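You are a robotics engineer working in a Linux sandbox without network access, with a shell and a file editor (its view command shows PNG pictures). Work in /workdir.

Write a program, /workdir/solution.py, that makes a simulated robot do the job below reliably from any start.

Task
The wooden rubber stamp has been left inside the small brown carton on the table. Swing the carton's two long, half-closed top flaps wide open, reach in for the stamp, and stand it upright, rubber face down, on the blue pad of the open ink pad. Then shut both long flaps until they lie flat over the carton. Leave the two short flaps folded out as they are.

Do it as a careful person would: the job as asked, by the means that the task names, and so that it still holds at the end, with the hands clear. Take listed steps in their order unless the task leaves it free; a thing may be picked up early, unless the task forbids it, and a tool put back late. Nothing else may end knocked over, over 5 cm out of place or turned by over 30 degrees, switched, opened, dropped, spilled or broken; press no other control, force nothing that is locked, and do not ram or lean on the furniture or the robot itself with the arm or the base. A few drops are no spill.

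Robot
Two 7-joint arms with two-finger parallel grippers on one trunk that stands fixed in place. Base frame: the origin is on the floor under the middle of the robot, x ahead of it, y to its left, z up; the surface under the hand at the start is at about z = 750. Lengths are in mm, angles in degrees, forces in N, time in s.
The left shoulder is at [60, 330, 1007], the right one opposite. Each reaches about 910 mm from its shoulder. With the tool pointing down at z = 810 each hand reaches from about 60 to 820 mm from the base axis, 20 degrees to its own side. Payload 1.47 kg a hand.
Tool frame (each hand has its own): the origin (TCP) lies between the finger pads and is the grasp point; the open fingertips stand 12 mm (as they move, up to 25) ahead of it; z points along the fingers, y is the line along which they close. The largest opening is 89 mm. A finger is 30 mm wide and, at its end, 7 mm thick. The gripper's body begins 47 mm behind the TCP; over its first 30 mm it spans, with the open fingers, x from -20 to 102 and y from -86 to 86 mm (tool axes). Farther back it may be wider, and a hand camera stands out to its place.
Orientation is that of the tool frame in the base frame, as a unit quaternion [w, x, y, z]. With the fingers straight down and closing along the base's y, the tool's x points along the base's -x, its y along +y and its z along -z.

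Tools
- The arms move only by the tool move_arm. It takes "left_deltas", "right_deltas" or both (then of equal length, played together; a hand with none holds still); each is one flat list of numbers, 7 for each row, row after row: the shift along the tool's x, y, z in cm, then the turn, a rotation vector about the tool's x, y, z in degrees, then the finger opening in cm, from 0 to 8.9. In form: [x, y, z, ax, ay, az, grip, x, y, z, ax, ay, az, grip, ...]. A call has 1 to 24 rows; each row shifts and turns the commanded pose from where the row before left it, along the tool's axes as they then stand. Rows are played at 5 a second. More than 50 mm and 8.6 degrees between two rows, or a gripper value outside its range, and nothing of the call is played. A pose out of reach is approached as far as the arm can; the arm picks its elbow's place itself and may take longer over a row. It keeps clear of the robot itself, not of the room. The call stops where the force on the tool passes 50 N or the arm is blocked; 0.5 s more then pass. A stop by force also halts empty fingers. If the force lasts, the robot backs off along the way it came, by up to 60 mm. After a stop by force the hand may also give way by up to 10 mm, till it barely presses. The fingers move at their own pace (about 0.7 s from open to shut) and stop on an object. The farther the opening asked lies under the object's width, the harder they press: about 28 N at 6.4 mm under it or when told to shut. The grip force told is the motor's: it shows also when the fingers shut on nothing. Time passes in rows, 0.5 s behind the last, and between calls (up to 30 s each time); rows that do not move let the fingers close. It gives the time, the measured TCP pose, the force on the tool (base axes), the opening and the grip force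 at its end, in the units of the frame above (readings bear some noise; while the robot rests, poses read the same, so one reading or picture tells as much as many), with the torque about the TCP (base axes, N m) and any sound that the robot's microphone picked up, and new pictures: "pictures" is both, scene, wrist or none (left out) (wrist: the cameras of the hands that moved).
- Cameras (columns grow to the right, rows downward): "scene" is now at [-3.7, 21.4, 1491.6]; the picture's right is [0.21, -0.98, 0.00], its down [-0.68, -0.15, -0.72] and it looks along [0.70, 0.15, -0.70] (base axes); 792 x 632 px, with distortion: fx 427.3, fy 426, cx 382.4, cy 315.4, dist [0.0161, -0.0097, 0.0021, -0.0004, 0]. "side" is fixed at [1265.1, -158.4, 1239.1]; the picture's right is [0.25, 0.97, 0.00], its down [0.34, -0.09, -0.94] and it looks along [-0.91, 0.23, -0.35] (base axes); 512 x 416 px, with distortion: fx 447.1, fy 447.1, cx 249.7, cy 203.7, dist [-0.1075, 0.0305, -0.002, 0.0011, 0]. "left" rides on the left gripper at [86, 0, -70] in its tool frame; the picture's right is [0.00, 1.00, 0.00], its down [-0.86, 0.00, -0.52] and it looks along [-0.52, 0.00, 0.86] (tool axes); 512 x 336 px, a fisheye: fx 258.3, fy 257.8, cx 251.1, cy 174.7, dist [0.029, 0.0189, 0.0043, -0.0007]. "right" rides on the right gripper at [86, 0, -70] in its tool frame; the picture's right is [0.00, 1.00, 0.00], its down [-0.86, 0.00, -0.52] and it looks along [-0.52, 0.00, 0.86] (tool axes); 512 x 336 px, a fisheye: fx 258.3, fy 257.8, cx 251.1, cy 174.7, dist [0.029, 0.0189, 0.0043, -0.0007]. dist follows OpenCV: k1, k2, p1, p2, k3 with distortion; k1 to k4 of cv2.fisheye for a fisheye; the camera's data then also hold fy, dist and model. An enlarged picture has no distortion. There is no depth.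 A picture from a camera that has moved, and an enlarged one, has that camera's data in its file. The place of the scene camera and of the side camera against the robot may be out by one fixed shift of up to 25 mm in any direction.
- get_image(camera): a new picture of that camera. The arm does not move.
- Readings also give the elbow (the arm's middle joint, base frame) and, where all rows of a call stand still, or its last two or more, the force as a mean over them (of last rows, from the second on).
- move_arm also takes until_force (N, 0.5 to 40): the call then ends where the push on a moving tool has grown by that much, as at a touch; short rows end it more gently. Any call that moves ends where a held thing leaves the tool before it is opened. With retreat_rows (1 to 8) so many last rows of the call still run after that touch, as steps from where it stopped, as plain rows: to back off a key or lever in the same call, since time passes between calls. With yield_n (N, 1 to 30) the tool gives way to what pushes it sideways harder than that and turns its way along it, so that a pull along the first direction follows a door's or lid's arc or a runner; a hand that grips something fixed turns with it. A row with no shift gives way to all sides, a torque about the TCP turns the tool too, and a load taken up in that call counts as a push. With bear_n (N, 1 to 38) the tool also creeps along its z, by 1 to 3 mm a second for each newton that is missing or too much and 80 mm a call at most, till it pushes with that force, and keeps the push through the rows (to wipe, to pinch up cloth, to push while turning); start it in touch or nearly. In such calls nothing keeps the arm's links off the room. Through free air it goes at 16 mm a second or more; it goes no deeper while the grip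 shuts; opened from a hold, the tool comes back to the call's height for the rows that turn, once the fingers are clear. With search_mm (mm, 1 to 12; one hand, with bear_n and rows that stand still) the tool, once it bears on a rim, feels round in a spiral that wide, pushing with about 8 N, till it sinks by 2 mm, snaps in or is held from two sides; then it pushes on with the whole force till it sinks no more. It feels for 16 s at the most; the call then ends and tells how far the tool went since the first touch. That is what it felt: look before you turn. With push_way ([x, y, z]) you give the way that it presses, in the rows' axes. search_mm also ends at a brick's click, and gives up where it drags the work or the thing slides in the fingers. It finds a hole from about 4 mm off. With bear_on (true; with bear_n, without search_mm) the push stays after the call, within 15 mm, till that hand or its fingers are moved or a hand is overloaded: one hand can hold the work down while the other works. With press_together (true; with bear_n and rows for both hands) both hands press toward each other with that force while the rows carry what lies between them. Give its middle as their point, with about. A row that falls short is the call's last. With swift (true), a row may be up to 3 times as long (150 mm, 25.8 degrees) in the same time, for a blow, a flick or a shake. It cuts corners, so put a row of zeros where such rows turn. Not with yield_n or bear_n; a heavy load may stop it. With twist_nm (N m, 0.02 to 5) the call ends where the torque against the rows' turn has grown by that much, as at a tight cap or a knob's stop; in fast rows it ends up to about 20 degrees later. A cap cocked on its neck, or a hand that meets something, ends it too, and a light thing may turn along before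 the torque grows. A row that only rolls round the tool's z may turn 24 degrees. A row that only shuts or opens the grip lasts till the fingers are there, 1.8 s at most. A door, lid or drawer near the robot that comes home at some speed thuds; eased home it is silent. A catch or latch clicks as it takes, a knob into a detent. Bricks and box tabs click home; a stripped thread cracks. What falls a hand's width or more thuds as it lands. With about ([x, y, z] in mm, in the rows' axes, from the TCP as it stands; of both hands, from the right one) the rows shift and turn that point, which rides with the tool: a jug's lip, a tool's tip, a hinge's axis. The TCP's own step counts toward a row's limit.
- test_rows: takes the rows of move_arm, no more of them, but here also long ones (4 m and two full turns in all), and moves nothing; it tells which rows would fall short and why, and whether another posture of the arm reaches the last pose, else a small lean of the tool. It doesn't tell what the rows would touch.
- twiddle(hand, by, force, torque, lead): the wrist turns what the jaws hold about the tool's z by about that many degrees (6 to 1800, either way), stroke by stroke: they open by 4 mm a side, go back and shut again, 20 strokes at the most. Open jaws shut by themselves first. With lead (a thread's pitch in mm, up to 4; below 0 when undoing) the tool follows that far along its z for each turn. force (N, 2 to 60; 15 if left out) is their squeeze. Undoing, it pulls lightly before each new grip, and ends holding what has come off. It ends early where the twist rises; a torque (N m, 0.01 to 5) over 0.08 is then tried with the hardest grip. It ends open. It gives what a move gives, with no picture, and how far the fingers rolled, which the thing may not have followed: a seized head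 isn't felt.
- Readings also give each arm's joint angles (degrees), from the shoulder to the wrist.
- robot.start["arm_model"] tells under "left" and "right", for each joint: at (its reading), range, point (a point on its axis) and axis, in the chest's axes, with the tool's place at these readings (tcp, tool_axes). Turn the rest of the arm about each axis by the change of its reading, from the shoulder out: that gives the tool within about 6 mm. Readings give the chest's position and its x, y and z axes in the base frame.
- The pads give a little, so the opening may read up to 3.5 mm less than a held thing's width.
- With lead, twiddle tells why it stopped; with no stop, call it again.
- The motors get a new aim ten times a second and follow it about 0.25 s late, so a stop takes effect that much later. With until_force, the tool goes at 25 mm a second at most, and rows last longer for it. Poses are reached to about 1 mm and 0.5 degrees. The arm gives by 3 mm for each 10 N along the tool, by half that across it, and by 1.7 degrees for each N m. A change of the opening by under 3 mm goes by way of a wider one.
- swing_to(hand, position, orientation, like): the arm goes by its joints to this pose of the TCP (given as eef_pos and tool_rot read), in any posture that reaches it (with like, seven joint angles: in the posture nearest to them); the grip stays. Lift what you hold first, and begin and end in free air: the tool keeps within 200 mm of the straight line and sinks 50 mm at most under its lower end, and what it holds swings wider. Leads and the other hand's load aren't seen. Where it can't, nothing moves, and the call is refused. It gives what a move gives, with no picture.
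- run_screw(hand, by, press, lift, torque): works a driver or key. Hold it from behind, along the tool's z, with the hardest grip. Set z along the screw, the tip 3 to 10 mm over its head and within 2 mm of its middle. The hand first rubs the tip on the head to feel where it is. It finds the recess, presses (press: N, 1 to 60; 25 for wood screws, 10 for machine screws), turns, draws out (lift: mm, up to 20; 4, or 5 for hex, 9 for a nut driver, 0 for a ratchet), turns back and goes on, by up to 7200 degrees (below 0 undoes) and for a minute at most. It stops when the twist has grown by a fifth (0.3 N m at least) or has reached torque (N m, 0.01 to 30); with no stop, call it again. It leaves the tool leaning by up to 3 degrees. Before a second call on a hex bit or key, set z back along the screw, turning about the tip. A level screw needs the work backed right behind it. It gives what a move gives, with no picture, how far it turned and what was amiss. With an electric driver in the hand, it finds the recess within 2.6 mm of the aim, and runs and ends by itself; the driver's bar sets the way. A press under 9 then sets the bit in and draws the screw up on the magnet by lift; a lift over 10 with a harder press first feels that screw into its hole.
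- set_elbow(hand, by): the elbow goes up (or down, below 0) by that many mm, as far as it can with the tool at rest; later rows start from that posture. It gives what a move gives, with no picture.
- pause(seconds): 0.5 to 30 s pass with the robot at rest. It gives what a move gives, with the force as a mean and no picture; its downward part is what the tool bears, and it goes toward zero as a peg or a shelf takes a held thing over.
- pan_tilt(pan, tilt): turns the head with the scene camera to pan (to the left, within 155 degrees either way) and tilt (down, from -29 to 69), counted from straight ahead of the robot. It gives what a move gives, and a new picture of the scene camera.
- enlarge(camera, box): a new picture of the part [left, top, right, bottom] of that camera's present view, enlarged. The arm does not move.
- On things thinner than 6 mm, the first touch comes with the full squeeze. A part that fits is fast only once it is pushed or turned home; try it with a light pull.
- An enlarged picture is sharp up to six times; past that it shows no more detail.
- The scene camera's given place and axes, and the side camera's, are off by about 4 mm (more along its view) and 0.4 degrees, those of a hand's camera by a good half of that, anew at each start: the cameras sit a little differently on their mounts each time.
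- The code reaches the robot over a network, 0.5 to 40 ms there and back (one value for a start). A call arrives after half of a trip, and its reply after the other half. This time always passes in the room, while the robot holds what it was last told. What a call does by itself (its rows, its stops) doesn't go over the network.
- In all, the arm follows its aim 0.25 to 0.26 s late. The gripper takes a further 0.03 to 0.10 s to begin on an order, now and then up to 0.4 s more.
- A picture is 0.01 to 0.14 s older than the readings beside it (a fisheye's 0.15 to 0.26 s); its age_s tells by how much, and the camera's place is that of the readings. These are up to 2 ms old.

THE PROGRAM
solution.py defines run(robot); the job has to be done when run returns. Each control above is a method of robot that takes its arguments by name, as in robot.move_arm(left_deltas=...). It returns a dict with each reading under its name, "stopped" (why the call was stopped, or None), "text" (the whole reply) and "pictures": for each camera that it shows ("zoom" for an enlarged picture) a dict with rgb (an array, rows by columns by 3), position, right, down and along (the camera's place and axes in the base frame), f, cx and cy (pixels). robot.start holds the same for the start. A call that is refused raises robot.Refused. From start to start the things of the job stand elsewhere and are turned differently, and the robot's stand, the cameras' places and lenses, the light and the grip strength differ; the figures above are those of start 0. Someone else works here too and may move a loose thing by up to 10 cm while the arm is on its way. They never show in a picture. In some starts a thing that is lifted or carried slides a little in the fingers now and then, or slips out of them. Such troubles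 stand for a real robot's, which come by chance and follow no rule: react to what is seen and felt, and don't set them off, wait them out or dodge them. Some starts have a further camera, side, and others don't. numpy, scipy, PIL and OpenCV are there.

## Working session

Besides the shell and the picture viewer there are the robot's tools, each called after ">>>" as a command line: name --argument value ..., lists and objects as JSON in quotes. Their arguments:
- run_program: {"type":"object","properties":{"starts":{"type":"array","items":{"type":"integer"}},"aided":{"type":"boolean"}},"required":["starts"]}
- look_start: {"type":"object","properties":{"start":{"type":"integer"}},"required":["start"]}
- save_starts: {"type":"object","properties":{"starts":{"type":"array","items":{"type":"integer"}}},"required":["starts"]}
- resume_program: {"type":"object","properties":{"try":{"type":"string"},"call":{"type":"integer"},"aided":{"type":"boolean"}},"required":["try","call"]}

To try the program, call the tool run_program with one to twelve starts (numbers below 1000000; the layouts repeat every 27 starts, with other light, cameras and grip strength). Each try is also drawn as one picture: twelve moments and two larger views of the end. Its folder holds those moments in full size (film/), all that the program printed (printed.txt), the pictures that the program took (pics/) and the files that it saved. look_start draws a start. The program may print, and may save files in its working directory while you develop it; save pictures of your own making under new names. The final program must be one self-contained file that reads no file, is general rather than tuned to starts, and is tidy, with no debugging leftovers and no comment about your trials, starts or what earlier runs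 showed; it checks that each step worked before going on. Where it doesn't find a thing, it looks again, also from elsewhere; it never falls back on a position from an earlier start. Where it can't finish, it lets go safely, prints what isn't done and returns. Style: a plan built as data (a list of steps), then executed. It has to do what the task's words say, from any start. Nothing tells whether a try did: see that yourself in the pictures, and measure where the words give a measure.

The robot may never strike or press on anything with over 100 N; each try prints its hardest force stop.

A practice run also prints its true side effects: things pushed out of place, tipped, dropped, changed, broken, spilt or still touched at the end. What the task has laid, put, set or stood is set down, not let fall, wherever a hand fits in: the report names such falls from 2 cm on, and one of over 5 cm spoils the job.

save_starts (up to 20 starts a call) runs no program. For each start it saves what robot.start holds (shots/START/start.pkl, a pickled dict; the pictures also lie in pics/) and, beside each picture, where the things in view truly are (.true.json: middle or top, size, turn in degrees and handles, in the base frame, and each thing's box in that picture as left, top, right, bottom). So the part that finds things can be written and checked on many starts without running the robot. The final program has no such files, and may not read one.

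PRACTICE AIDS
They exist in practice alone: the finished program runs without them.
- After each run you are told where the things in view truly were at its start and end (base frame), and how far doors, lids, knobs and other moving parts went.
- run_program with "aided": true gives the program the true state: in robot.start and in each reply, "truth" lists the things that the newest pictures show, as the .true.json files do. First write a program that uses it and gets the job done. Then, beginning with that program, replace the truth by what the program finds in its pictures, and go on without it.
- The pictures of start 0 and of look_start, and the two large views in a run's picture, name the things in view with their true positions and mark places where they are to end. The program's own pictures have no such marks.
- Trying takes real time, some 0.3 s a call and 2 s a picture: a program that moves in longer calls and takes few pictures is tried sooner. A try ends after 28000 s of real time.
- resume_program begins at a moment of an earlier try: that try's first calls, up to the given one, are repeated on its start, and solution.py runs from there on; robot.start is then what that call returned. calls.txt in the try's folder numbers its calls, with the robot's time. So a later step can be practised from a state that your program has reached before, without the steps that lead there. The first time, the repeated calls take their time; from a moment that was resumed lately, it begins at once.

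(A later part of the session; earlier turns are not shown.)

>>> run_program --starts '[5,9,3,7,22,10]' --aided true

```text
start 5: the program ran to its end; ended at 393 s after 193 calls; force stops 0; side effects: none; picture: runs/031_start5/film.png
truly, at the start (base frame, mm): small carton front flap middle [650.0, -99.0, 911.0], turned to 42.0 degrees (shut 0.0, open 170.0); small carton back flap middle [650.0, 19.0, 911.0], turned to 42.0 degrees (shut 0.0, open 170.0); rubber stamp middle [650.0, -40.0, 790.0], turned -90.0 degrees; ink pad top [612.0, 367.0, 764.0], turned -38.0 degrees; small carton left flap middle [485.0, -40.0, 880.0], turned to 170.0 degrees (shut 0.0, open 170.0); wire nippers middle [420.0, 285.0, 754.0], turned -94.0 degrees; blue nipper grip middle [454.0, 280.0, 754.0], turned to 22.0 degrees (shut 22.0, open 0.0); notebook middle [451.0, 500.0, 890.0], turned -86.0 degrees; notebook middle [453.0, 507.0, 903.0], turned -87.0 degrees; notebook middle [448.0, 505.0, 896.0], turned -86.0 degrees; notebook middle [456.0, 511.0, 909.0], turned -86.0 degrees; top blue notebook cover middle [456.0, 513.0, 912.0], turned to -0.0 degrees (shut 0.0, open 178.0); notebook middle [451.0, 498.0, 883.0], turned -85.0 degrees; notebook middle [452.0, 495.0, 877.0], turned -85.0 degrees; notebook middle [453.0, 494.0, 870.0], turned -86.0 degrees; notebook middle [451.0, 490.0, 864.0], turned -86.0 degrees
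truly, at the end (base frame, mm): small carton front flap middle [650.0, -86.0, 882.0], turned to -0.0 degrees (shut 0.0, open 170.0); small carton back flap middle [650.0, 6.0, 882.0], turned to -0.0 degrees (shut 0.0, open 170.0); rubber stamp middle [613.0, 367.0, 800.0], turned 131.0 degrees; ink pad top [612.0, 367.0, 764.0], turned -38.0 degrees; top blue notebook cover middle [456.0, 513.0, 912.0], turned to -0.0 degrees (shut 0.0, open 178.0); notebook middle [456.0, 511.0, 909.0], turned -86.0 degrees; notebook middle [453.0, 507.0, 903.0], turned -87.0 degrees; notebook middle [448.0, 505.0, 896.0], turned -86.0 degrees; notebook middle [451.0, 500.0, 890.0], turned -86.0 degrees; notebook middle [451.0, 498.0, 883.0], turned -85.0 degrees; notebook middle [452.0, 495.0, 877.0], turned -85.0 degrees; notebook middle [453.0, 494.0, 870.0], turned -86.0 degrees; notebook middle [451.0, 490.0, 864.0], turned -86.0 degrees; notebook middle [453.0, 489.0, 857.0], turned -85.0 degrees; notebook middle [450.0, 484.0, 851.0], turned -85.0 degrees; notebook middle [451.0, 484.0, 844.0], turned -86.0 degrees
truly, parts that move: small carton front flap turns from 0 (shut) to 170 (open) degrees: 42 at the start, -0 to 165.8 on the way, -0 at the end; small carton back flap turns from 0 (shut) to 170 (open) degrees: 42 at the start, -0 to 166.1 on the way, -0 at the end; small carton left flap turns from 0 (shut) to 170 (open) degrees: 170 at the start, 170 to 170 on the way, 170 at the end; blue nipper grip turns from 22 (shut) to 0 (open) degrees: 22 at the start, 22 to 22 on the way, 22 at the end; top blue notebook cover turns from 0 (shut) to 178 (open) degrees: -0 at the start, -0 to -0 on the way, -0 at the end; small carton right flap turns from 0 (shut) to 170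 (open) degrees: 170 at the start, 170 to 170 on the way, 170 at the end; red nipper grip turns from 22 (shut) to 0 (open) degrees: 22 at the start, 22 to 22 on the way, 22 at the end; top pink notebook cover turns from 0 (shut) to 178 (open) degrees: -0 at the start, -0 to -0 on the way, -0 at the end
stand the stamp on the ink pad: injected drop
Done.

start 9: the program ran to its end; ended at 3287 s after 1466 calls; force stops 0; side effects: stamp tipped; stamp on the floor; picture: runs/031_start9/film.png
truly, at the start (base frame, mm): small carton front flap middle [600.0, -99.0, 911.0], turned to 42.0 degrees (shut 0.0, open 170.0); small carton back flap middle [600.0, 19.0, 911.0], turned to 42.0 degrees (shut 0.0, open 170.0); rubber stamp middle [600.0, -40.0, 790.0], turned -90.0 degrees; ink pad top [742.0, 135.0, 764.0], turned 62.0 degrees; small carton left flap middle [435.0, -40.0, 880.0], turned to 170.0 degrees (shut 0.0, open 170.0); small carton middle [600.0, -40.0, 815.0], turned 0.0 degrees; wire nippers middle [370.0, 285.0, 754.0], turned -94.0 degrees; blue nipper grip middle [404.0, 280.0, 754.0], turned to 22.0 degrees (shut 22.0, open 0.0); top blue notebook cover middle [406.0, 513.0, 912.0], turned to -0.0 degrees (shut 0.0, open 178.0); notebook middle [406.0, 511.0, 909.0], turned -86.0 degrees; notebook middle [403.0, 507.0, 903.0], turned -87.0 degrees; notebook middle [398.0, 505.0, 896.0], turned -86.0 degrees; notebook middle [401.0, 500.0, 890.0], turned -86.0 degrees; notebook middle [401.0, 498.0, 883.0], turned -85.0 degrees; notebook middle [402.0, 495.0, 877.0], turned -85.0 degrees; notebook middle [403.0, 494.0, 870.0], turned -86.0 degrees
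truly, at the end (base frame, mm): small carton front flap middle [600.0, -116.0, 921.0], turned to 67.1 degrees (shut 0.0, open 170.0); small carton back flap middle [599.0, 36.0, 922.0], turned to 70.3 degrees (shut 0.0, open 170.0); rubber stamp middle [337.0, 3.0, 16.0], turned 71.0 degrees; ink pad top [742.0, 135.0, 764.0], turned 62.0 degrees; small carton left flap middle [434.0, -42.0, 880.0], turned to 170.0 degrees (shut 0.0, open 170.0); wire nippers middle [370.0, 285.0, 754.0], turned -94.0 degrees; blue nipper grip middle [404.0, 280.0, 754.0], turned to 22.0 degrees (shut 22.0, open 0.0); wire offcut middle [338.0, 345.0, 754.0], turned -80.0 degrees; notebook middle [403.0, 507.0, 903.0], turned -87.0 degrees; notebook middle [406.0, 511.0, 909.0], turned -86.0 degrees; notebook middle [401.0, 500.0, 890.0], turned -86.0 degrees; top blue notebook cover middle [406.0, 513.0, 912.0], turned to -0.0 degrees (shut 0.0, open 178.0); notebook middle [398.0, 505.0, 896.0], turned -86.0 degrees; notebook middle [401.0, 498.0, 883.0], turned -85.0 degrees; notebook middle [402.0, 495.0, 877.0], turned -85.0 degrees; notebook middle [403.0, 494.0, 870.0], turned -86.0 degrees
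truly, parts that move: small carton front flap turns from 0 (shut) to 170 (open) degrees: 42 at the start, 41.9 to 166.3 on the way, 67.1 at the end; small carton back flap turns from 0 (shut) to 170 (open) degrees: 42 at the start, 42 to 166.1 on the way, 70.3 at the end; small carton left flap turns from 0 (shut) to 170 (open) degrees: 170 at the start, 170 to 170 on the way, 170 at the end; blue nipper grip turns from 22 (shut) to 0 (open) degrees: 22 at the start, 22 to 22 on the way, 22 at the end; top blue notebook cover turns from 0 (shut) to 178 (open) degrees: -0 at the start, -0 to -0 on the way, -0 at the end; small carton right flap turns from 0 (shut) to 170 (open) degrees: 170 at the start, 170 to 170 on the way, 170 at the end; red nipper grip turns from 22 (shut) to 0 (open) degrees: 22 at the start, 22 to 22 on the way, 22 at the end; top pink notebook cover turns from 0 (shut) to 178 (open) degrees: -0 at the start, -0 to -0 on the way, -0 at the end
stand the stamp on the ink pad: injected drop
stand the stamp on the ink pad: the stamp has slipped out
stand the stamp on the ink pad: the stamp isn't seen
stand the stamp on the ink pad: the stamp isn't seen
stand the stamp on the ink pad: the stamp isn't seen
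stand the stamp on the ink pad: the stamp isn't seen where it was
stand the stamp on the ink pad: stopped in row 7 (right hand): the force on the tool changed by as much as was asked; the commanded pose now lies on the row's line, as far along as the tool got
stand the stamp on the ink pad: the stamp isn't seen
stand the stamp on the ink pad: the fingers missed the knob
stand the stamp on the ink pad: the stamp isn't seen where it was
stand the stamp on the ink pad: the stamp isn't seen where it was
stand the stamp on the ink pad: the stamp isn't seen
Not done: stand the stamp on the ink pad; shut both long flaps; leave the stamp standing on the ink pad.

start 3: the program ran to its end; ended at 551 s after 249 calls; force stops 0; side effects: none; picture: runs/031_start3/film.png
truly, at the start (base frame, mm): small carton front flap middle [650.0, -99.0, 911.0], turned to 42.0 degrees (shut 0.0, open 170.0); small carton back flap middle [650.0, 19.0, 911.0], turned to 42.0 degrees (shut 0.0, open 170.0); rubber stamp middle [650.0, -40.0, 790.0], turned -90.0 degrees; ink pad top [736.0, 177.0, 764.0], turned 116.0 degrees; small carton left flap middle [485.0, -40.0, 880.0], turned to 170.0 degrees (shut 0.0, open 170.0); wire nippers middle [420.0, 285.0, 754.0], turned -94.0 degrees
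truly, at the end (base frame, mm): small carton front flap middle [650.0, -85.0, 882.0], turned to -0.0 degrees (shut 0.0, open 170.0); small carton back flap middle [650.0, 7.0, 882.0], turned to -0.0 degrees (shut 0.0, open 170.0); rubber stamp middle [737.0, 178.0, 800.0], turned -64.0 degrees; ink pad top [736.0, 177.0, 764.0], turned 116.0 degrees; small carton left flap middle [485.0, -39.0, 880.0], turned to 170.0 degrees (shut 0.0, open 170.0); ink pad middle [703.0, 161.0, 758.0], turned 116.0 degrees; small carton right flap middle [814.0, -39.0, 880.0], turned to 170.0 degrees (shut 0.0, open 170.0); small carton middle [650.0, -39.0, 815.0], turned 0.0 degrees; wire nippers middle [707.0, -305.0, 754.0], turned 180.0 degrees; duster middle [818.0, 403.0, 754.0]; blue nipper grip middle [454.0, 280.0, 754.0], turned to 22.0 degrees (shut 22.0, open 0.0); red nipper grip middle [704.0, -339.0, 754.0], turned to 22.0 degrees (shut 22.0, open 0.0); wire nippers middle [420.0, 285.0, 754.0], turned -94.0 degrees; notebook middle [456.0, 511.0, 909.0], turned -86.0 degrees; top blue notebook cover middle [456.0, 513.0, 912.0], turned to -0.0 degrees (shut 0.0, open 178.0); notebook middle [453.0, 507.0, 903.0], turned -87.0 degrees
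truly, parts that move: small carton front flap turns from 0 (shut) to 170 (open) degrees: 42 at the start, -0 to 165 on the way, -0 at the end; small carton back flap turns from 0 (shut) to 170 (open) degrees: 42 at the start, -0 to 166.6 on the way, -0 at the end; small carton left flap turns from 0 (shut) to 170 (open) degrees: 170 at the start, 170 to 170 on the way, 170 at the end; top blue notebook cover turns from 0 (shut) to 178 (open) degrees: -0 at the start, -0 to -0 on the way, -0 at the end; small carton right flap turns from 0 (shut) to 170 (open) degrees: 170 at the start, 170 to 170 on the way, 170 at the end; blue nipper grip turns from 22 (shut) to 0 (open) degrees: 22 at the start, 22 to 22 on the way, 22 at the end; red nipper grip turns from 22 (shut) to 0 (open) degrees: 22 at the start, 22 to 22 on the way, 22 at the end; top pink notebook cover turns from 0 (shut) to 178 (open) degrees: -0 at the start, -0 to -0 on the way, -0 at the end
stand the stamp on the ink pad: injected drop
stand the stamp on the ink pad: the stamp has slipped out
Done.

start 7: the program ran to its end; ended at 290 s after 164 calls; force stops 0; side effects: stamp was dropped, not set down; rubber stamp was let fall 14 cm into its place; picture: runs/031_start7/film.png
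truly, at the start (base frame, mm): small carton front flap middle [650.0, -149.0, 911.0], turned to 42.0 degrees (shut 0.0, open 170.0); small carton back flap middle [650.0, -31.0, 911.0], turned to 42.0 degrees (shut 0.0, open 170.0); rubber stamp middle [650.0, -90.0, 790.0], turned -90.0 degrees; ink pad top [602.0, 154.0, 764.0], turned 73.0 degrees; small carton left flap middle [485.0, -90.0, 880.0], turned to 170.0 degrees (shut 0.0, open 170.0); wire nippers middle [420.0, 235.0, 754.0], turned -94.0 degrees; blue nipper grip middle [453.0, 230.0, 754.0], turned to 22.0 degrees (shut 22.0, open 0.0); ink pad middle [567.0, 165.0, 758.0], turned 73.0 degrees; notebook middle [451.0, 450.0, 890.0], turned -86.0 degrees; notebook middle [453.0, 457.0, 903.0], turned -87.0 degrees; notebook middle [448.0, 455.0, 896.0], turned -86.0 degrees; notebook middle [456.0, 461.0, 909.0], turned -86.0 degrees; top blue notebook cover middle [456.0, 463.0, 912.0], turned to -0.0 degrees (shut 0.0, open 178.0); notebook middle [451.0, 448.0, 883.0], turned -85.0 degrees; notebook middle [452.0, 445.0, 877.0], turned -85.0 degrees; notebook middle [453.0, 444.0, 870.0], turned -86.0 degrees
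truly, at the end (base frame, mm): small carton front flap middle [650.0, -134.0, 882.0], turned to -0.0 degrees (shut 0.0, open 170.0); small carton back flap middle [650.0, -42.0, 882.0], turned to -0.0 degrees (shut 0.0, open 170.0); rubber stamp middle [599.0, 153.0, 800.0], turned -106.0 degrees; ink pad top [604.0, 156.0, 764.0], turned 74.0 degrees; small carton left flap middle [485.0, -87.0, 880.0], turned to 170.0 degrees (shut 0.0, open 170.0); ink pad middle [569.0, 166.0, 758.0], turned 74.0 degrees; blue nipper grip middle [453.0, 230.0, 754.0], turned to 22.0 degrees (shut 22.0, open 0.0); wire nippers middle [420.0, 235.0, 754.0], turned -94.0 degrees; small carton middle [650.0, -88.0, 815.0], turned 0.0 degrees; notebook middle [456.0, 461.0, 909.0], turned -86.0 degrees; top blue notebook cover middle [456.0, 463.0, 912.0], turned to -0.0 degrees (shut 0.0, open 178.0); notebook middle [453.0, 457.0, 903.0], turned -87.0 degrees; notebook middle [451.0, 450.0, 890.0], turned -86.0 degrees; notebook middle [452.0, 445.0, 877.0], turned -85.0 degrees; notebook middle [451.0, 448.0, 883.0], turned -85.0 degrees; notebook middle [448.0, 455.0, 896.0], turned -86.0 degrees
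truly, parts that move: small carton front flap turns from 0 (shut) to 170 (open) degrees: 42 at the start, -0 to 168.6 on the way, -0 at the end; small carton back flap turns from 0 (shut) to 170 (open) degrees: 42 at the start, -0 to 164.8 on the way, -0 at the end; small carton left flap turns from 0 (shut) to 170 (open) degrees: 170 at the start, 170 to 170 on the way, 170 at the end; blue nipper grip turns from 22 (shut) to 0 (open) degrees: 22 at the start, 22 to 22 on the way, 22 at the end; top blue notebook cover turns from 0 (shut) to 178 (open) degrees: -0 at the start, -0 to -0 on the way, -0 at the end; small carton right flap turns from 0 (shut) to 170 (open) degrees: 170 at the start, 170 to 170 on the way, 170 at the end; red nipper grip turns from 22 (shut) to 0 (open) degrees: 22 at the start, 22 to 22 on the way, 22 at the end; top pink notebook cover turns from 0 (shut) to 178 (open) degrees: -0 at the start, -0 to -0 on the way, -0 at the end
stand the stamp on the ink pad: injected drop
Done.

start 22: the program ran to its end; ended at 775 s after 356 calls; force stops 0; side effects: none; picture: runs/031_start22/film.png
truly, at the start (base frame, mm): small carton front flap middle [600.0, -149.0, 911.0], turned to 42.0 degrees (shut 0.0, open 170.0); small carton back flap middle [600.0, -31.0, 911.0], turned to 42.0 degrees (shut 0.0, open 170.0); rubber stamp middle [600.0, -90.0, 790.0], turned -90.0 degrees; ink pad top [556.0, 187.0, 764.0], turned 178.0 degrees; small carton left flap middle [435.0, -90.0, 880.0], turned to 170.0 degrees (shut 0.0, open 170.0); small carton middle [600.0, -90.0, 815.0], turned 0.0 degrees; wire nippers middle [657.0, -355.0, 754.0], turned 180.0 degrees; red nipper grip middle [654.0, -389.0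, 754.0], turned to 22.0 degrees (shut 22.0, open 0.0)
truly, at the end (base frame, mm): small carton front flap middle [599.0, -138.0, 882.0], turned to -0.0 degrees (shut 0.0, open 170.0); small carton back flap middle [597.0, -46.0, 882.0], turned to -0.0 degrees (shut 0.0, open 170.0); rubber stamp middle [559.0, 186.0, 800.0], turned 179.0 degrees; ink pad top [557.0, 187.0, 764.0], turned 178.0 degrees; small carton left flap middle [433.0, -95.0, 880.0], turned to 170.0 degrees (shut 0.0, open 170.0); ink pad middle [556.0, 151.0, 758.0], turned 178.0 degrees; blue nipper grip middle [404.0, 230.0, 754.0], turned to 22.0 degrees (shut 22.0, open 0.0); notebook middle [403.0, 461.0, 909.0], turned -87.0 degrees; top blue notebook cover middle [403.0, 463.0, 912.0], turned to -0.0 degrees (shut 0.0, open 178.0); notebook middle [401.0, 457.0, 903.0], turned -87.0 degrees; notebook middle [399.0, 450.0, 890.0], turned -86.0 degrees; notebook middle [400.0, 448.0, 883.0], turned -86.0 degrees; notebook middle [397.0, 455.0, 896.0], turned -86.0 degrees; notebook middle [401.0, 445.0, 877.0], turned -86.0 degrees; notebook middle [402.0, 444.0, 870.0], turned -86.0 degrees; wire nippers middle [370.0, 235.0, 754.0], turned -94.0 degrees
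truly, parts that move: small carton front flap turns from 0 (shut) to 170 (open) degrees: 42 at the start, -0 to 165.5 on the way, -0 at the end; small carton back flap turns from 0 (shut) to 170 (open) degrees: 42 at the start, -0 to 165.7 on the way, -0 at the end; small carton left flap turns from 0 (shut) to 170 (open) degrees: 170 at the start, 170 to 170 on the way, 170 at the end; red nipper grip turns from 22 (shut) to 0 (open) degrees: 22 at the start, 22 to 22 on the way, 22 at the end; top blue notebook cover turns from 0 (shut) to 178 (open) degrees: -0 at the start, -0 to -0 on the way, -0 at the end; small carton right flap turns from 0 (shut) to 170 (open) degrees: 170 at the start, 170 to 170 on the way, 170 at the end; blue nipper grip turns from 22 (shut) to 0 (open) degrees: 22 at the start, 22 to 22 on the way, 22 at the end; top pink notebook cover turns from 0 (shut) to 178 (open) degrees: -0 at the start, -0 to -0 on the way, -0 at the end
stand the stamp on the ink pad: injected drop
stand the stamp on the ink pad: the stamp isn't seen where it was
stand the stamp on the ink pad: the stamp isn't seen where it was
stand the stamp on the ink pad: the stamp isn't seen where it was
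stand the stamp on the ink pad: no hand has room to get at the stamp
Done.

start 10: the program ran to its end; ended at 1208 s after 678 calls; force stops 0; side effects: stamp tipped; picture: runs/031_start10/film.png
truly, at the start (base frame, mm): small carton front flap middle [500.0, -99.0, 911.0], turned to 42.0 degrees (shut 0.0, open 170.0); small carton back flap middle [500.0, 19.0, 911.0], turned to 42.0 degrees (shut 0.0, open 170.0); rubber stamp middle [500.0, -40.0, 790.0], turned -90.0 degrees; ink pad top [741.0, 229.0, 764.0], turned 126.0 degrees; small carton left flap middle [335.0, -40.0, 880.0], turned to 170.0 degrees (shut 0.0, open 170.0); small carton middle [500.0, -40.0, 815.0], turned 0.0 degrees; small carton right flap middle [665.0, -40.0, 880.0], turned to 170.0 degrees (shut 0.0, open 170.0); blue nipper grip middle [304.0, 280.0, 754.0], turned to 22.0 degrees (shut 22.0, open 0.0)
truly, at the end (base frame, mm): small carton front flap middle [500.0, -115.0, 921.0], turned to 67.9 degrees (shut 0.0, open 170.0); small carton back flap middle [500.0, 37.0, 922.0], turned to 69.8 degrees (shut 0.0, open 170.0); rubber stamp middle [239.0, -22.0, 772.0], turned -106.0 degrees; ink pad top [741.0, 229.0, 764.0], turned 126.0 degrees; ink pad middle [712.0, 208.0, 758.0], turned 126.0 degrees; small carton right flap middle [665.0, -39.0, 880.0], turned to 170.0 degrees (shut 0.0, open 170.0); wire nippers middle [557.0, -305.0, 754.0], turned 180.0 degrees; red nipper grip middle [554.0, -339.0, 754.0], turned to 22.0 degrees (shut 22.0, open 0.0); top pink notebook cover middle [575.0, -439.0, 783.0], turned to -0.0 degrees (shut 0.0, open 178.0); duster middle [668.0, 403.0, 754.0]; notebook middle [565.0, -441.0, 780.0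], turned -90.0 degrees; notebook middle [566.0, -443.0, 773.0], turned -89.0 degrees; notebook middle [566.0, -442.0, 766.0], turned -90.0 degrees; notebook middle [566.0, -441.0, 760.0], turned -90.0 degrees; notebook middle [566.0, -443.0, 753.0], turned -90.0 degrees; small carton left flap middle [336.0, -40.0, 880.0], turned to 170.0 degrees (shut 0.0, open 170.0)
truly, parts that move: small carton front flap turns from 0 (shut) to 170 (open) degrees: 42 at the start, 42 to 166 on the way, 67.9 at the end; small carton back flap turns from 0 (shut) to 170 (open) degrees: 42 at the start, 41.9 to 166.1 on the way, 69.8 at the end; small carton left flap turns from 0 (shut) to 170 (open) degrees: 170 at the start, 170 to 170 on the way, 170 at the end; small carton right flap turns from 0 (shut) to 170 (open) degrees: 170 at the start, 170 to 170 on the way, 170 at the end; blue nipper grip turns from 22 (shut) to 0 (open) degrees: 22 at the start, 22 to 22 on the way, 22 at the end; top blue notebook cover turns from 0 (shut) to 178 (open) degrees: -0 at the start, -0 to -0 on the way, -0 at the end; top purple notebook cover turns from 0 (shut) to 178 (open) degrees: -0 at the start, -0 to -0 on the way, -0 at the end; red nipper grip turns from 22 (shut) to 0 (open) degrees: 22 at the start, 22 to 22 on the way, 22 at the end
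stand the stamp on the ink pad: injected drop
stand the stamp on the ink pad: the left arm can't reach there
stand the stamp on the ink pad: the left arm can't reach there
stand the stamp on the ink pad: the left arm can't reach there
stand the stamp on the ink pad: the left arm can't reach there
stand the stamp on the ink pad: the left arm can't reach there
stand the stamp on the ink pad: the left arm can't reach there
stand the stamp on the ink pad: stopped in row 7 (left hand): the held thing left the tool; the commanded pose is now the measured one
stand the stamp on the ink pad: there was nothing to bear on
stand the stamp on the ink pad: there was nothing to bear on
stand the stamp on the ink pad: there was nothing to bear on
stand the stamp on the ink pad: there was nothing to bear on
Not done: stand the stamp on the ink pad; shut both long flaps; leave the stamp standing on the ink pad.
```

```bash
cd /workdir && grep -n -A62 "INJECT drop" runs/031_start9/log.txt | cut -c1-200 | grep -v "^[0-9]*-  fit_pad" | head -90
```

```text
53:INJECT drop at [559 268 976] h44 t30
54->> stand the stamp on the ink pad: injected drop
55-  75 139s move_ l [562 270 962] h0 t19 w0.0 F0.5 J [ 21  -5 -14 130  -6  36  12] e1302 
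56-  76 141s move_ l [562 270 962] h0 t19 w88.3 F0.5 J [ 21  -5 -14 130  -6  36  12] e1302 
57-  find_stamp 11 err [ 1.2  0.5 -1. ] [-0.5 -2.2 -0. ] q0.45 3.5s
59-  79 173s move_ l [544 215 928] h35 t0 w88.3 F0.5 J [ 23   8 -10 114   2  58  48] e1291 
60-  80 175s move_ l [544 215 929] h35 t0 w48.2 F0.7 J [ 23   8 -10 114   2  59  47] e1290 
61-  track_stamp 13 err [ 1.2 -1.4 -1. ] [-0.5 -2.2 -0. ]  0.6s
62-  82 180s move_ l [544 216 823] h36 t0 w48.2 F0.3 J [ 22  17  -9 121   5  43  46] e1270 
63-  track_stamp 14 err [ 0.8 -0.1 -1. ] [-0.5 -1.5 -0. ]  0.5s
64-  84 184s move_ l [544 215 775] h35 t0 w48.2 F0.4 J [ 21  23  -8 122   6  35  45] e1259  knob[-0.4  0.6  9. ] ax[-95.  30.   1.] tilt 89
65-  85 185s move_ l [544 215 775] h35 t0 w30.0 F0.7 J [ 21  23  -8 122   6  35  45] e1259  knob[-0.4  0.7  9.1] ax[-95.  30.  -4.] tilt 89
66-  86 187s move_ l [545 217 930] h36 t0 w30.0 F0.5 J [ 22   8  -9 114   2  59  48] e1292  knob[-1.4  0.3  9.8] ax[-97.  25.   1.] tilt 89
67-  88 190s move_ l [533 270 929] h-16 t0 w30.0 F1.7 J [ 16   4  -9 119   1  58 -10] e1295  knob[-0.8 -0.2  9.2] ax[-96.  28.  -4.] tilt 89
68-  89 195s move_ l [533 269 824] h-16 t0 w30.0 F0.9 J [ 15  13  -8 126   4  41 -11] e1279  knob[-0.9 -0.   9.4] ax[-96.  28.   0.] tilt 89
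69-  fit_held_stamp 15 err [ 0.2  0.1 -2.4] [-1.3  0.1 -0.9]  1.0s
70-  91 198s move_ l [534 270 790] h-16 t1 w30.0 F0.7 J [ 14  18  -7 127   6  35 -13] e1271  knob[-0.3  0.4  9.5] ax[-95.  32.  -1.] tilt 90
71-  92 200s move_ l [537 270 776] h-16 t1 w30.0 F0.6 J [ 14  20  -7 127   6  33 -14] e1264 stopped in row 8 (left hand): the force on the tool changed by as much as was asked; the c knob[-0.6  0.5  9
72-  93 201s move_ l [537 270 776] h-17 t1 w52.2 F0.8 J [ 14  20  -7 127   6  33 -15] e1264  knob[-0.6  0.5  9.5] ax[-96.  28.  -6.] tilt 89
73-  94 204s move_ l [533 272 929] h-16 t0 w52.2 F0.9 J [ 15   4  -8 119   1  57 -10] e1298 
74-  96 206s move_ l [563 270 955] h0 t18 w52.2 F1.1 J [ 15  -4  -7 130  -5  36  12] e1304 
75-  97 207s move_ l [563 270 955] h0 t18 w88.9 F0.8 J [ 15  -4  -7 130  -5  36  12] e1304 
76-  find_stamp 16 err [0.2 1.2 1.8] [ 2.4 -0.2 -0. ] q0.46 3.8s
78-  100 240s move_ l [532 273 933] h0 t44 w88.9 F0.5 J [-35 -13  38 157 -23 -12  30] e1302 
79-  101 241s move_ l [532 273 933] h0 t44 w47.9 F0.2 J [-35 -13  38 157 -23 -12  30] e1302 
80-  track_stamp 18 err [-0.2  0.9  1.8] [ 2.4 -0.2 -0. ]  0.4s
81-  103 247s move_ l [532 270 827] h0 t44 w47.9 F0.7 J [-116  -25  122  157  -16  -37   34] e1262 
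82-  track_stamp 19 err [0.8 0.6 1.8] [ 2.4 -0.2 -0. ]  0.6s
83-  105 250s move_ l [532 270 780] h0 t44 w47.9 F1.0 J [-124  -37  131  154  -15  -45   38] e1222  knob[-7.4 -0.4 13. ] ax[-68.  -0. -73.] tilt 89
84-  106 251s move_ l [532 270 781] h0 t44 w30.5 F1.0 J [-124  -37  131  154  -15  -45   38] e1222  knob[-7.6 -0.4 13.2] ax[-71.  -0. -70.] tilt 89
85-  107 254s move_ l [532 272 934] h0 t44 w30.5 F1.4 J [-32 -13  36 157 -18 -11  25] e1300  knob[-7.5 -0.4 14.2] ax[-72.   1. -70.] tilt 89
86-  108 256s move_ l [ 542  297 1141] h0 t44 w30.5 F1.2 J [  5 -28   0 135  -6  29   8] e1290  knob[-7.8 -0.  13.3] ax[-72.   1. -70.] tilt 89
87-  109 257s swing l [ 497  301 1108] h0 t30 w30.5 F1.2 J [ 10 -31  -4 134  -7  46   9] e1287  knob[-8.  -0.5 13.6] ax[-71.   0. -71.] tilt 76
88-  111 261s move_ l [552 279 965] h132 t44 w30.5 F1.0 J [ -1  35 -10  74  30 110  35] e1217  knob[-7.7 -0.3 13.4] ax[-71.  -1. -71.] tilt 1
89-  112 266s move_ l [552 279 860] h77 t44 w30.5 F0.6 J [ 0 40 -9 82 30 97 29] e1198  knob[-8.  -0.4 13.3] ax[-70.  -0. -71.] tilt 1
90-  fit_held_stamp 20 err [-4.5 -2.5 -1.7] [-2.   0.8 -0.8]  1.2s
91-  114 269s move_ l [554 283 827] h34 t43 w30.5 F0.7 J [ 0 41 -9 85 31 91 27] e1193  knob[-7.3 -0.1 12.9] ax[-68.   1. -73.] tilt 2
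92-  115 271s move_ l [553 283 811] h25 t42 w30.5 F0.7 J [ 0 42 -9 86 31 89 26] e1187 stopped in row 8 (left hand): the force on the tool changed by as much as was asked; the c knob[-7.1  0.1 13.6] ax
93-  116 272s move_ l [553 282 811] h25 t42 w51.9 F0.7 J [ 0 42 -9 86 31 89 26] e1187  knob[-6.   0.2 12.6] ax[-68.   1. -73.] tilt 0
94-  117 275s move_ l [552 280 963] h158 t45 w51.9 F0.7 J [ -2  35  -8  74  30 109  35] e1218 
95-  119 279s move_ l [542 271 970] h0 t19 w51.9 F1.0 J [ 12  -9  -4 133  -5  37  12] e1305 
96-  120 280s move_ l [542 271 971] h0 t19 w88.8 F0.8 J [ 12  -9  -4 133  -5  37  12] e1305 
97-  find_stamp 21 err [ 6.1 38.8 32.8] [98.8 50.5 36.7] q0.18 3.7s
98-  123 286s move_ l [ 503  269 1085] h0 t30 w88.8 F0.7 J [ 11 -28  -1 136  -8  42  15] e1287 
99-  find_stamp 22 err [-1.7  0.6  0. ] [0.  0.  0.5] q0.41 3.7s
101-  126 293s move_ l [742 134 955] h0 t19 w88.8 F0.2 J [ 15  35   4  76 -11  51  23] e1216 
103-  129 299s move_ l [539 273 960] h-3 t49 w88.8 F0.5 J [  13   -9  -15  137 -129   -3  124] e1304 
104-  130 301s move_ l [540 273 960] h-3 t49 w47.6 F1.1 J [  14   -9  -15  137 -130   -3  125] e1305 
105-  track_stamp 25 err [-0.3  1.2  0. ] [0.  0.  0.2]  0.6s
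106-  132 307s move_ l [534 276 855] h-3 t49 w47.6 F1.0 J [  35    4  -28  140 -173   12  176] e1296 
107-  track_stamp 26 err [-0.3  0.6  0. ] [ 0.   0.  -0.2]  0.6s
108-  134 310s move_ l [539 274 810] h-3 t49 w47.6 F0.7 J [  11   10   -4  140 -173   20  176] e1285  knob[0.3 0.3 6.4] ax[ 76.   0. -65.] tilt 0
109-  135 312s move_ l [539 274 810] h-3 t49 w30.9 F0.3 J [  11   10   -4  140 -173   20  176] e1286  knob[0.  0.3 6.4] ax[ 77.  -0. -64.] tilt 0
110-  136 314s move_ l [539 273 959] h-3 t49 w30.9 F0.9 J [   0   -8    0  135 -143   -5  141] e1303  knob[-0.1  0.1  6.5] ax[ 79.  -5. -61.] tilt 4
111-  137 317s move_ l [ 558  290 1162] h-3 t49 w30.9 F0.5 J [ -73  -19   56  100 -141  -45  149] e1292  knob[-0.8 -0.5  6.9] ax[ 79.  -5. -61.] tilt 3
112-  REFUSED swing_to it found no way there; nothing moved
113-  test: left hand would fall short: row 2, 3, 4, 5, 6, 7 (row 2: the arm is stretched; short by 44.0 mm and 11.0 degrees; another posture of the arm reaches the last pose)
114-  139 318s move_ l [ 559  288 1160] h-3 t49 w30.9 F1.4 J [ -73  -19   57  100 -141  -45  149] e1292  knob[-1.  -0.7  6.4] ax[ 76. -10. -64.] tilt 3
115-  REFUSED swing_to it found no way there; nothing moved
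```

```bash
cd /workdir && grep -n -A26 "INJECT drop" runs/031_start7/log.txt | cut -c1-190; echo ------; grep -n ">>\|MOVED\|drag\|INJECT" runs/031_start10/log.txt | cut -c1-170 | head -50
```

```text
53:INJECT drop at [597 156 996] h-27 t30
54->> stand the stamp on the ink pad: injected drop
55-  75 124s move_ l [564 177 955] h-29 t30 w0.1 F0.7 J [  4  -4  12 135  23  20 -33] e1305 
56-  76 126s move_ l [564 177 955] h-30 t30 w88.9 F0.6 J [  4  -4  12 135  23  20 -34] e1305 
57-  find_stamp 11 err [-0.5  2.8  0. ] [0.  0.  0.3] q0.44 5.9s
58-  fit_pad 12 err [0.1 2.9 0. ] [ 0.   0.  -1.1]  0.4s
59-  79 141s move_ l [599 158 974] h-47 t30 w88.9 F0.2 J [  4   3  10 121  29  33 -55] e1296 
60-  80 143s move_ l [599 158 974] h-47 t30 w48.3 F0.5 J [  4   3  10 121  29  33 -55] e1296 
61-  track_stamp 13 err [0.9 2.  0. ] [ 0.   0.  -0.4]  0.4s
62-  82 148s move_ l [597 159 870] h-47 t29 w48.0 F0.9 J [  3  14  13 126  40  19 -67] e1280 
63-  track_stamp 14 err [1. 2. 0.] [ 0.   0.  -0.3]  0.6s
64-  84 151s move_ l [600 157 826] h-47 t30 w48.0 F1.5 J [  1  20  18 125  47  13 -76] e1263  knob[0.  1.5 7.1] ax[ 50.  -0. -86.] tilt 0
65-  85 152s move_ l [600 157 826] h-47 t30 w30.3 F0.7 J [  1  20  18 125  47  13 -76] e1263  knob[-0.1  0.1  7.1] ax[ 50.  -0. -86.] tilt 0
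66-  86 155s move_ l [599 159 974] h-47 t29 w30.3 F1.1 J [  4   4  10 121  29  34 -55] e1297  knob[ 0.3 -0.2  7.6] ax[ 53.  -4. -85.] tilt 1
67-  88 157s move_ l [596 157 980] h-36 t30 w30.3 F1.6 J [  6   1  11 124  22  28 -38] e1298  knob[-0.2 -0.   7. ] ax[ 51.   0. -86.] tilt 0
68-  89 162s move_ l [597 159 874] h-36 t29 w30.3 F0.4 J [  4  13  14 129  32  12 -49] e1278  knob[-0.  0.  7.] ax[ 50.  -1. -87.] tilt 0
69-  fit_held_stamp 15 err [ 1.   2.3 -0.8] [ 0.5  1.8 -2. ]  1.2s
70-  fit_pad 16 err [0.7 2.8 0. ] [ 0.   0.  -0.4]  0.4s
71-  91 165s move_ l [596 156 843] h-36 t30 w30.3 F0.9 J [  2  17  18 129  38   8 -54] e1273  knob[0.2 0.2 7.1] ax[ 54.   0. -84.] tilt 2
72-  92 167s move_ l [598 157 827] h-36 t30 w30.3 F0.3 J [  0  20  20 128  40   6 -57] e1266 stopped in row 7 (left hand): the force on the tool changed by as much as was asked; the c knob[-
73-  93 169s move_ l [597 157 827] h-36 t30 w51.9 F0.5 J [  0  20  20 129  40   6 -57] e1266  knob[-0.1  1.5  8.5] ax[ 50.   3. -86.] tilt 0
74-  94 171s move_ l [597 157 980] h-36 t30 w51.9 F1.4 J [  6   1  10 125  22  27 -37] e1300 
75-  96 173s move_ l [568 174 978] h-29 t31 w51.9 F1.0 J [  6  -5  11 133  21  23 -30] e1302 
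76-  97 174s move_ l [568 174 978] h-29 t31 w88.9 F0.6 J [  6  -5  10 133  21  23 -30] e1302 
77-  find_stamp 17 err [-0.8  2.9  0. ] [0.  0.  0.3] q0.45 6.3s
78-  fit_pad 18 err [-0.4  2.7  0. ] [0. 0. 0.]  0.3s
79-== shut both long flaps
------
55:INJECT drop at [505 -34 980] h1 t34
56:>> stand the stamp on the ink pad: injected drop
100:>> stand the stamp on the ink pad: the left arm can't reach there
118:>> stand the stamp on the ink pad: the left arm can't reach there
148:>> stand the stamp on the ink pad: the left arm can't reach there
167:>> stand the stamp on the ink pad: the left arm can't reach there
185:>> stand the stamp on the ink pad: the left arm can't reach there
229:>> stand the stamp on the ink pad: the left arm can't reach there
256:>> stand the stamp on the ink pad: stopped in row 7 (left hand): the held thing left the tool; the commanded pose is now the measured one
391:  drag 1 [524 523 836] h24 t41 [-18.7 -67.4   0. ]
397:>> stand the stamp on the ink pad: there was nothing to bear on
419:  drag 1 [518 523 836] h16 t43 [ 10.7 -69.2   0. ]
425:>> stand the stamp on the ink pad: there was nothing to bear on
453:  drag 1 [524 523 836] h24 t41 [-18.9 -67.4   0. ]
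459:>> stand the stamp on the ink pad: there was nothing to bear on
487:  drag 1 [511 524 834] h17 t39 [-19.4 -67.3   0. ]
493:>> stand the stamp on the ink pad: there was nothing to bear on
517:>> Not done: stand the stamp on the ink pad; shut both long flaps; leave the stamp standing on the ink pad.
```

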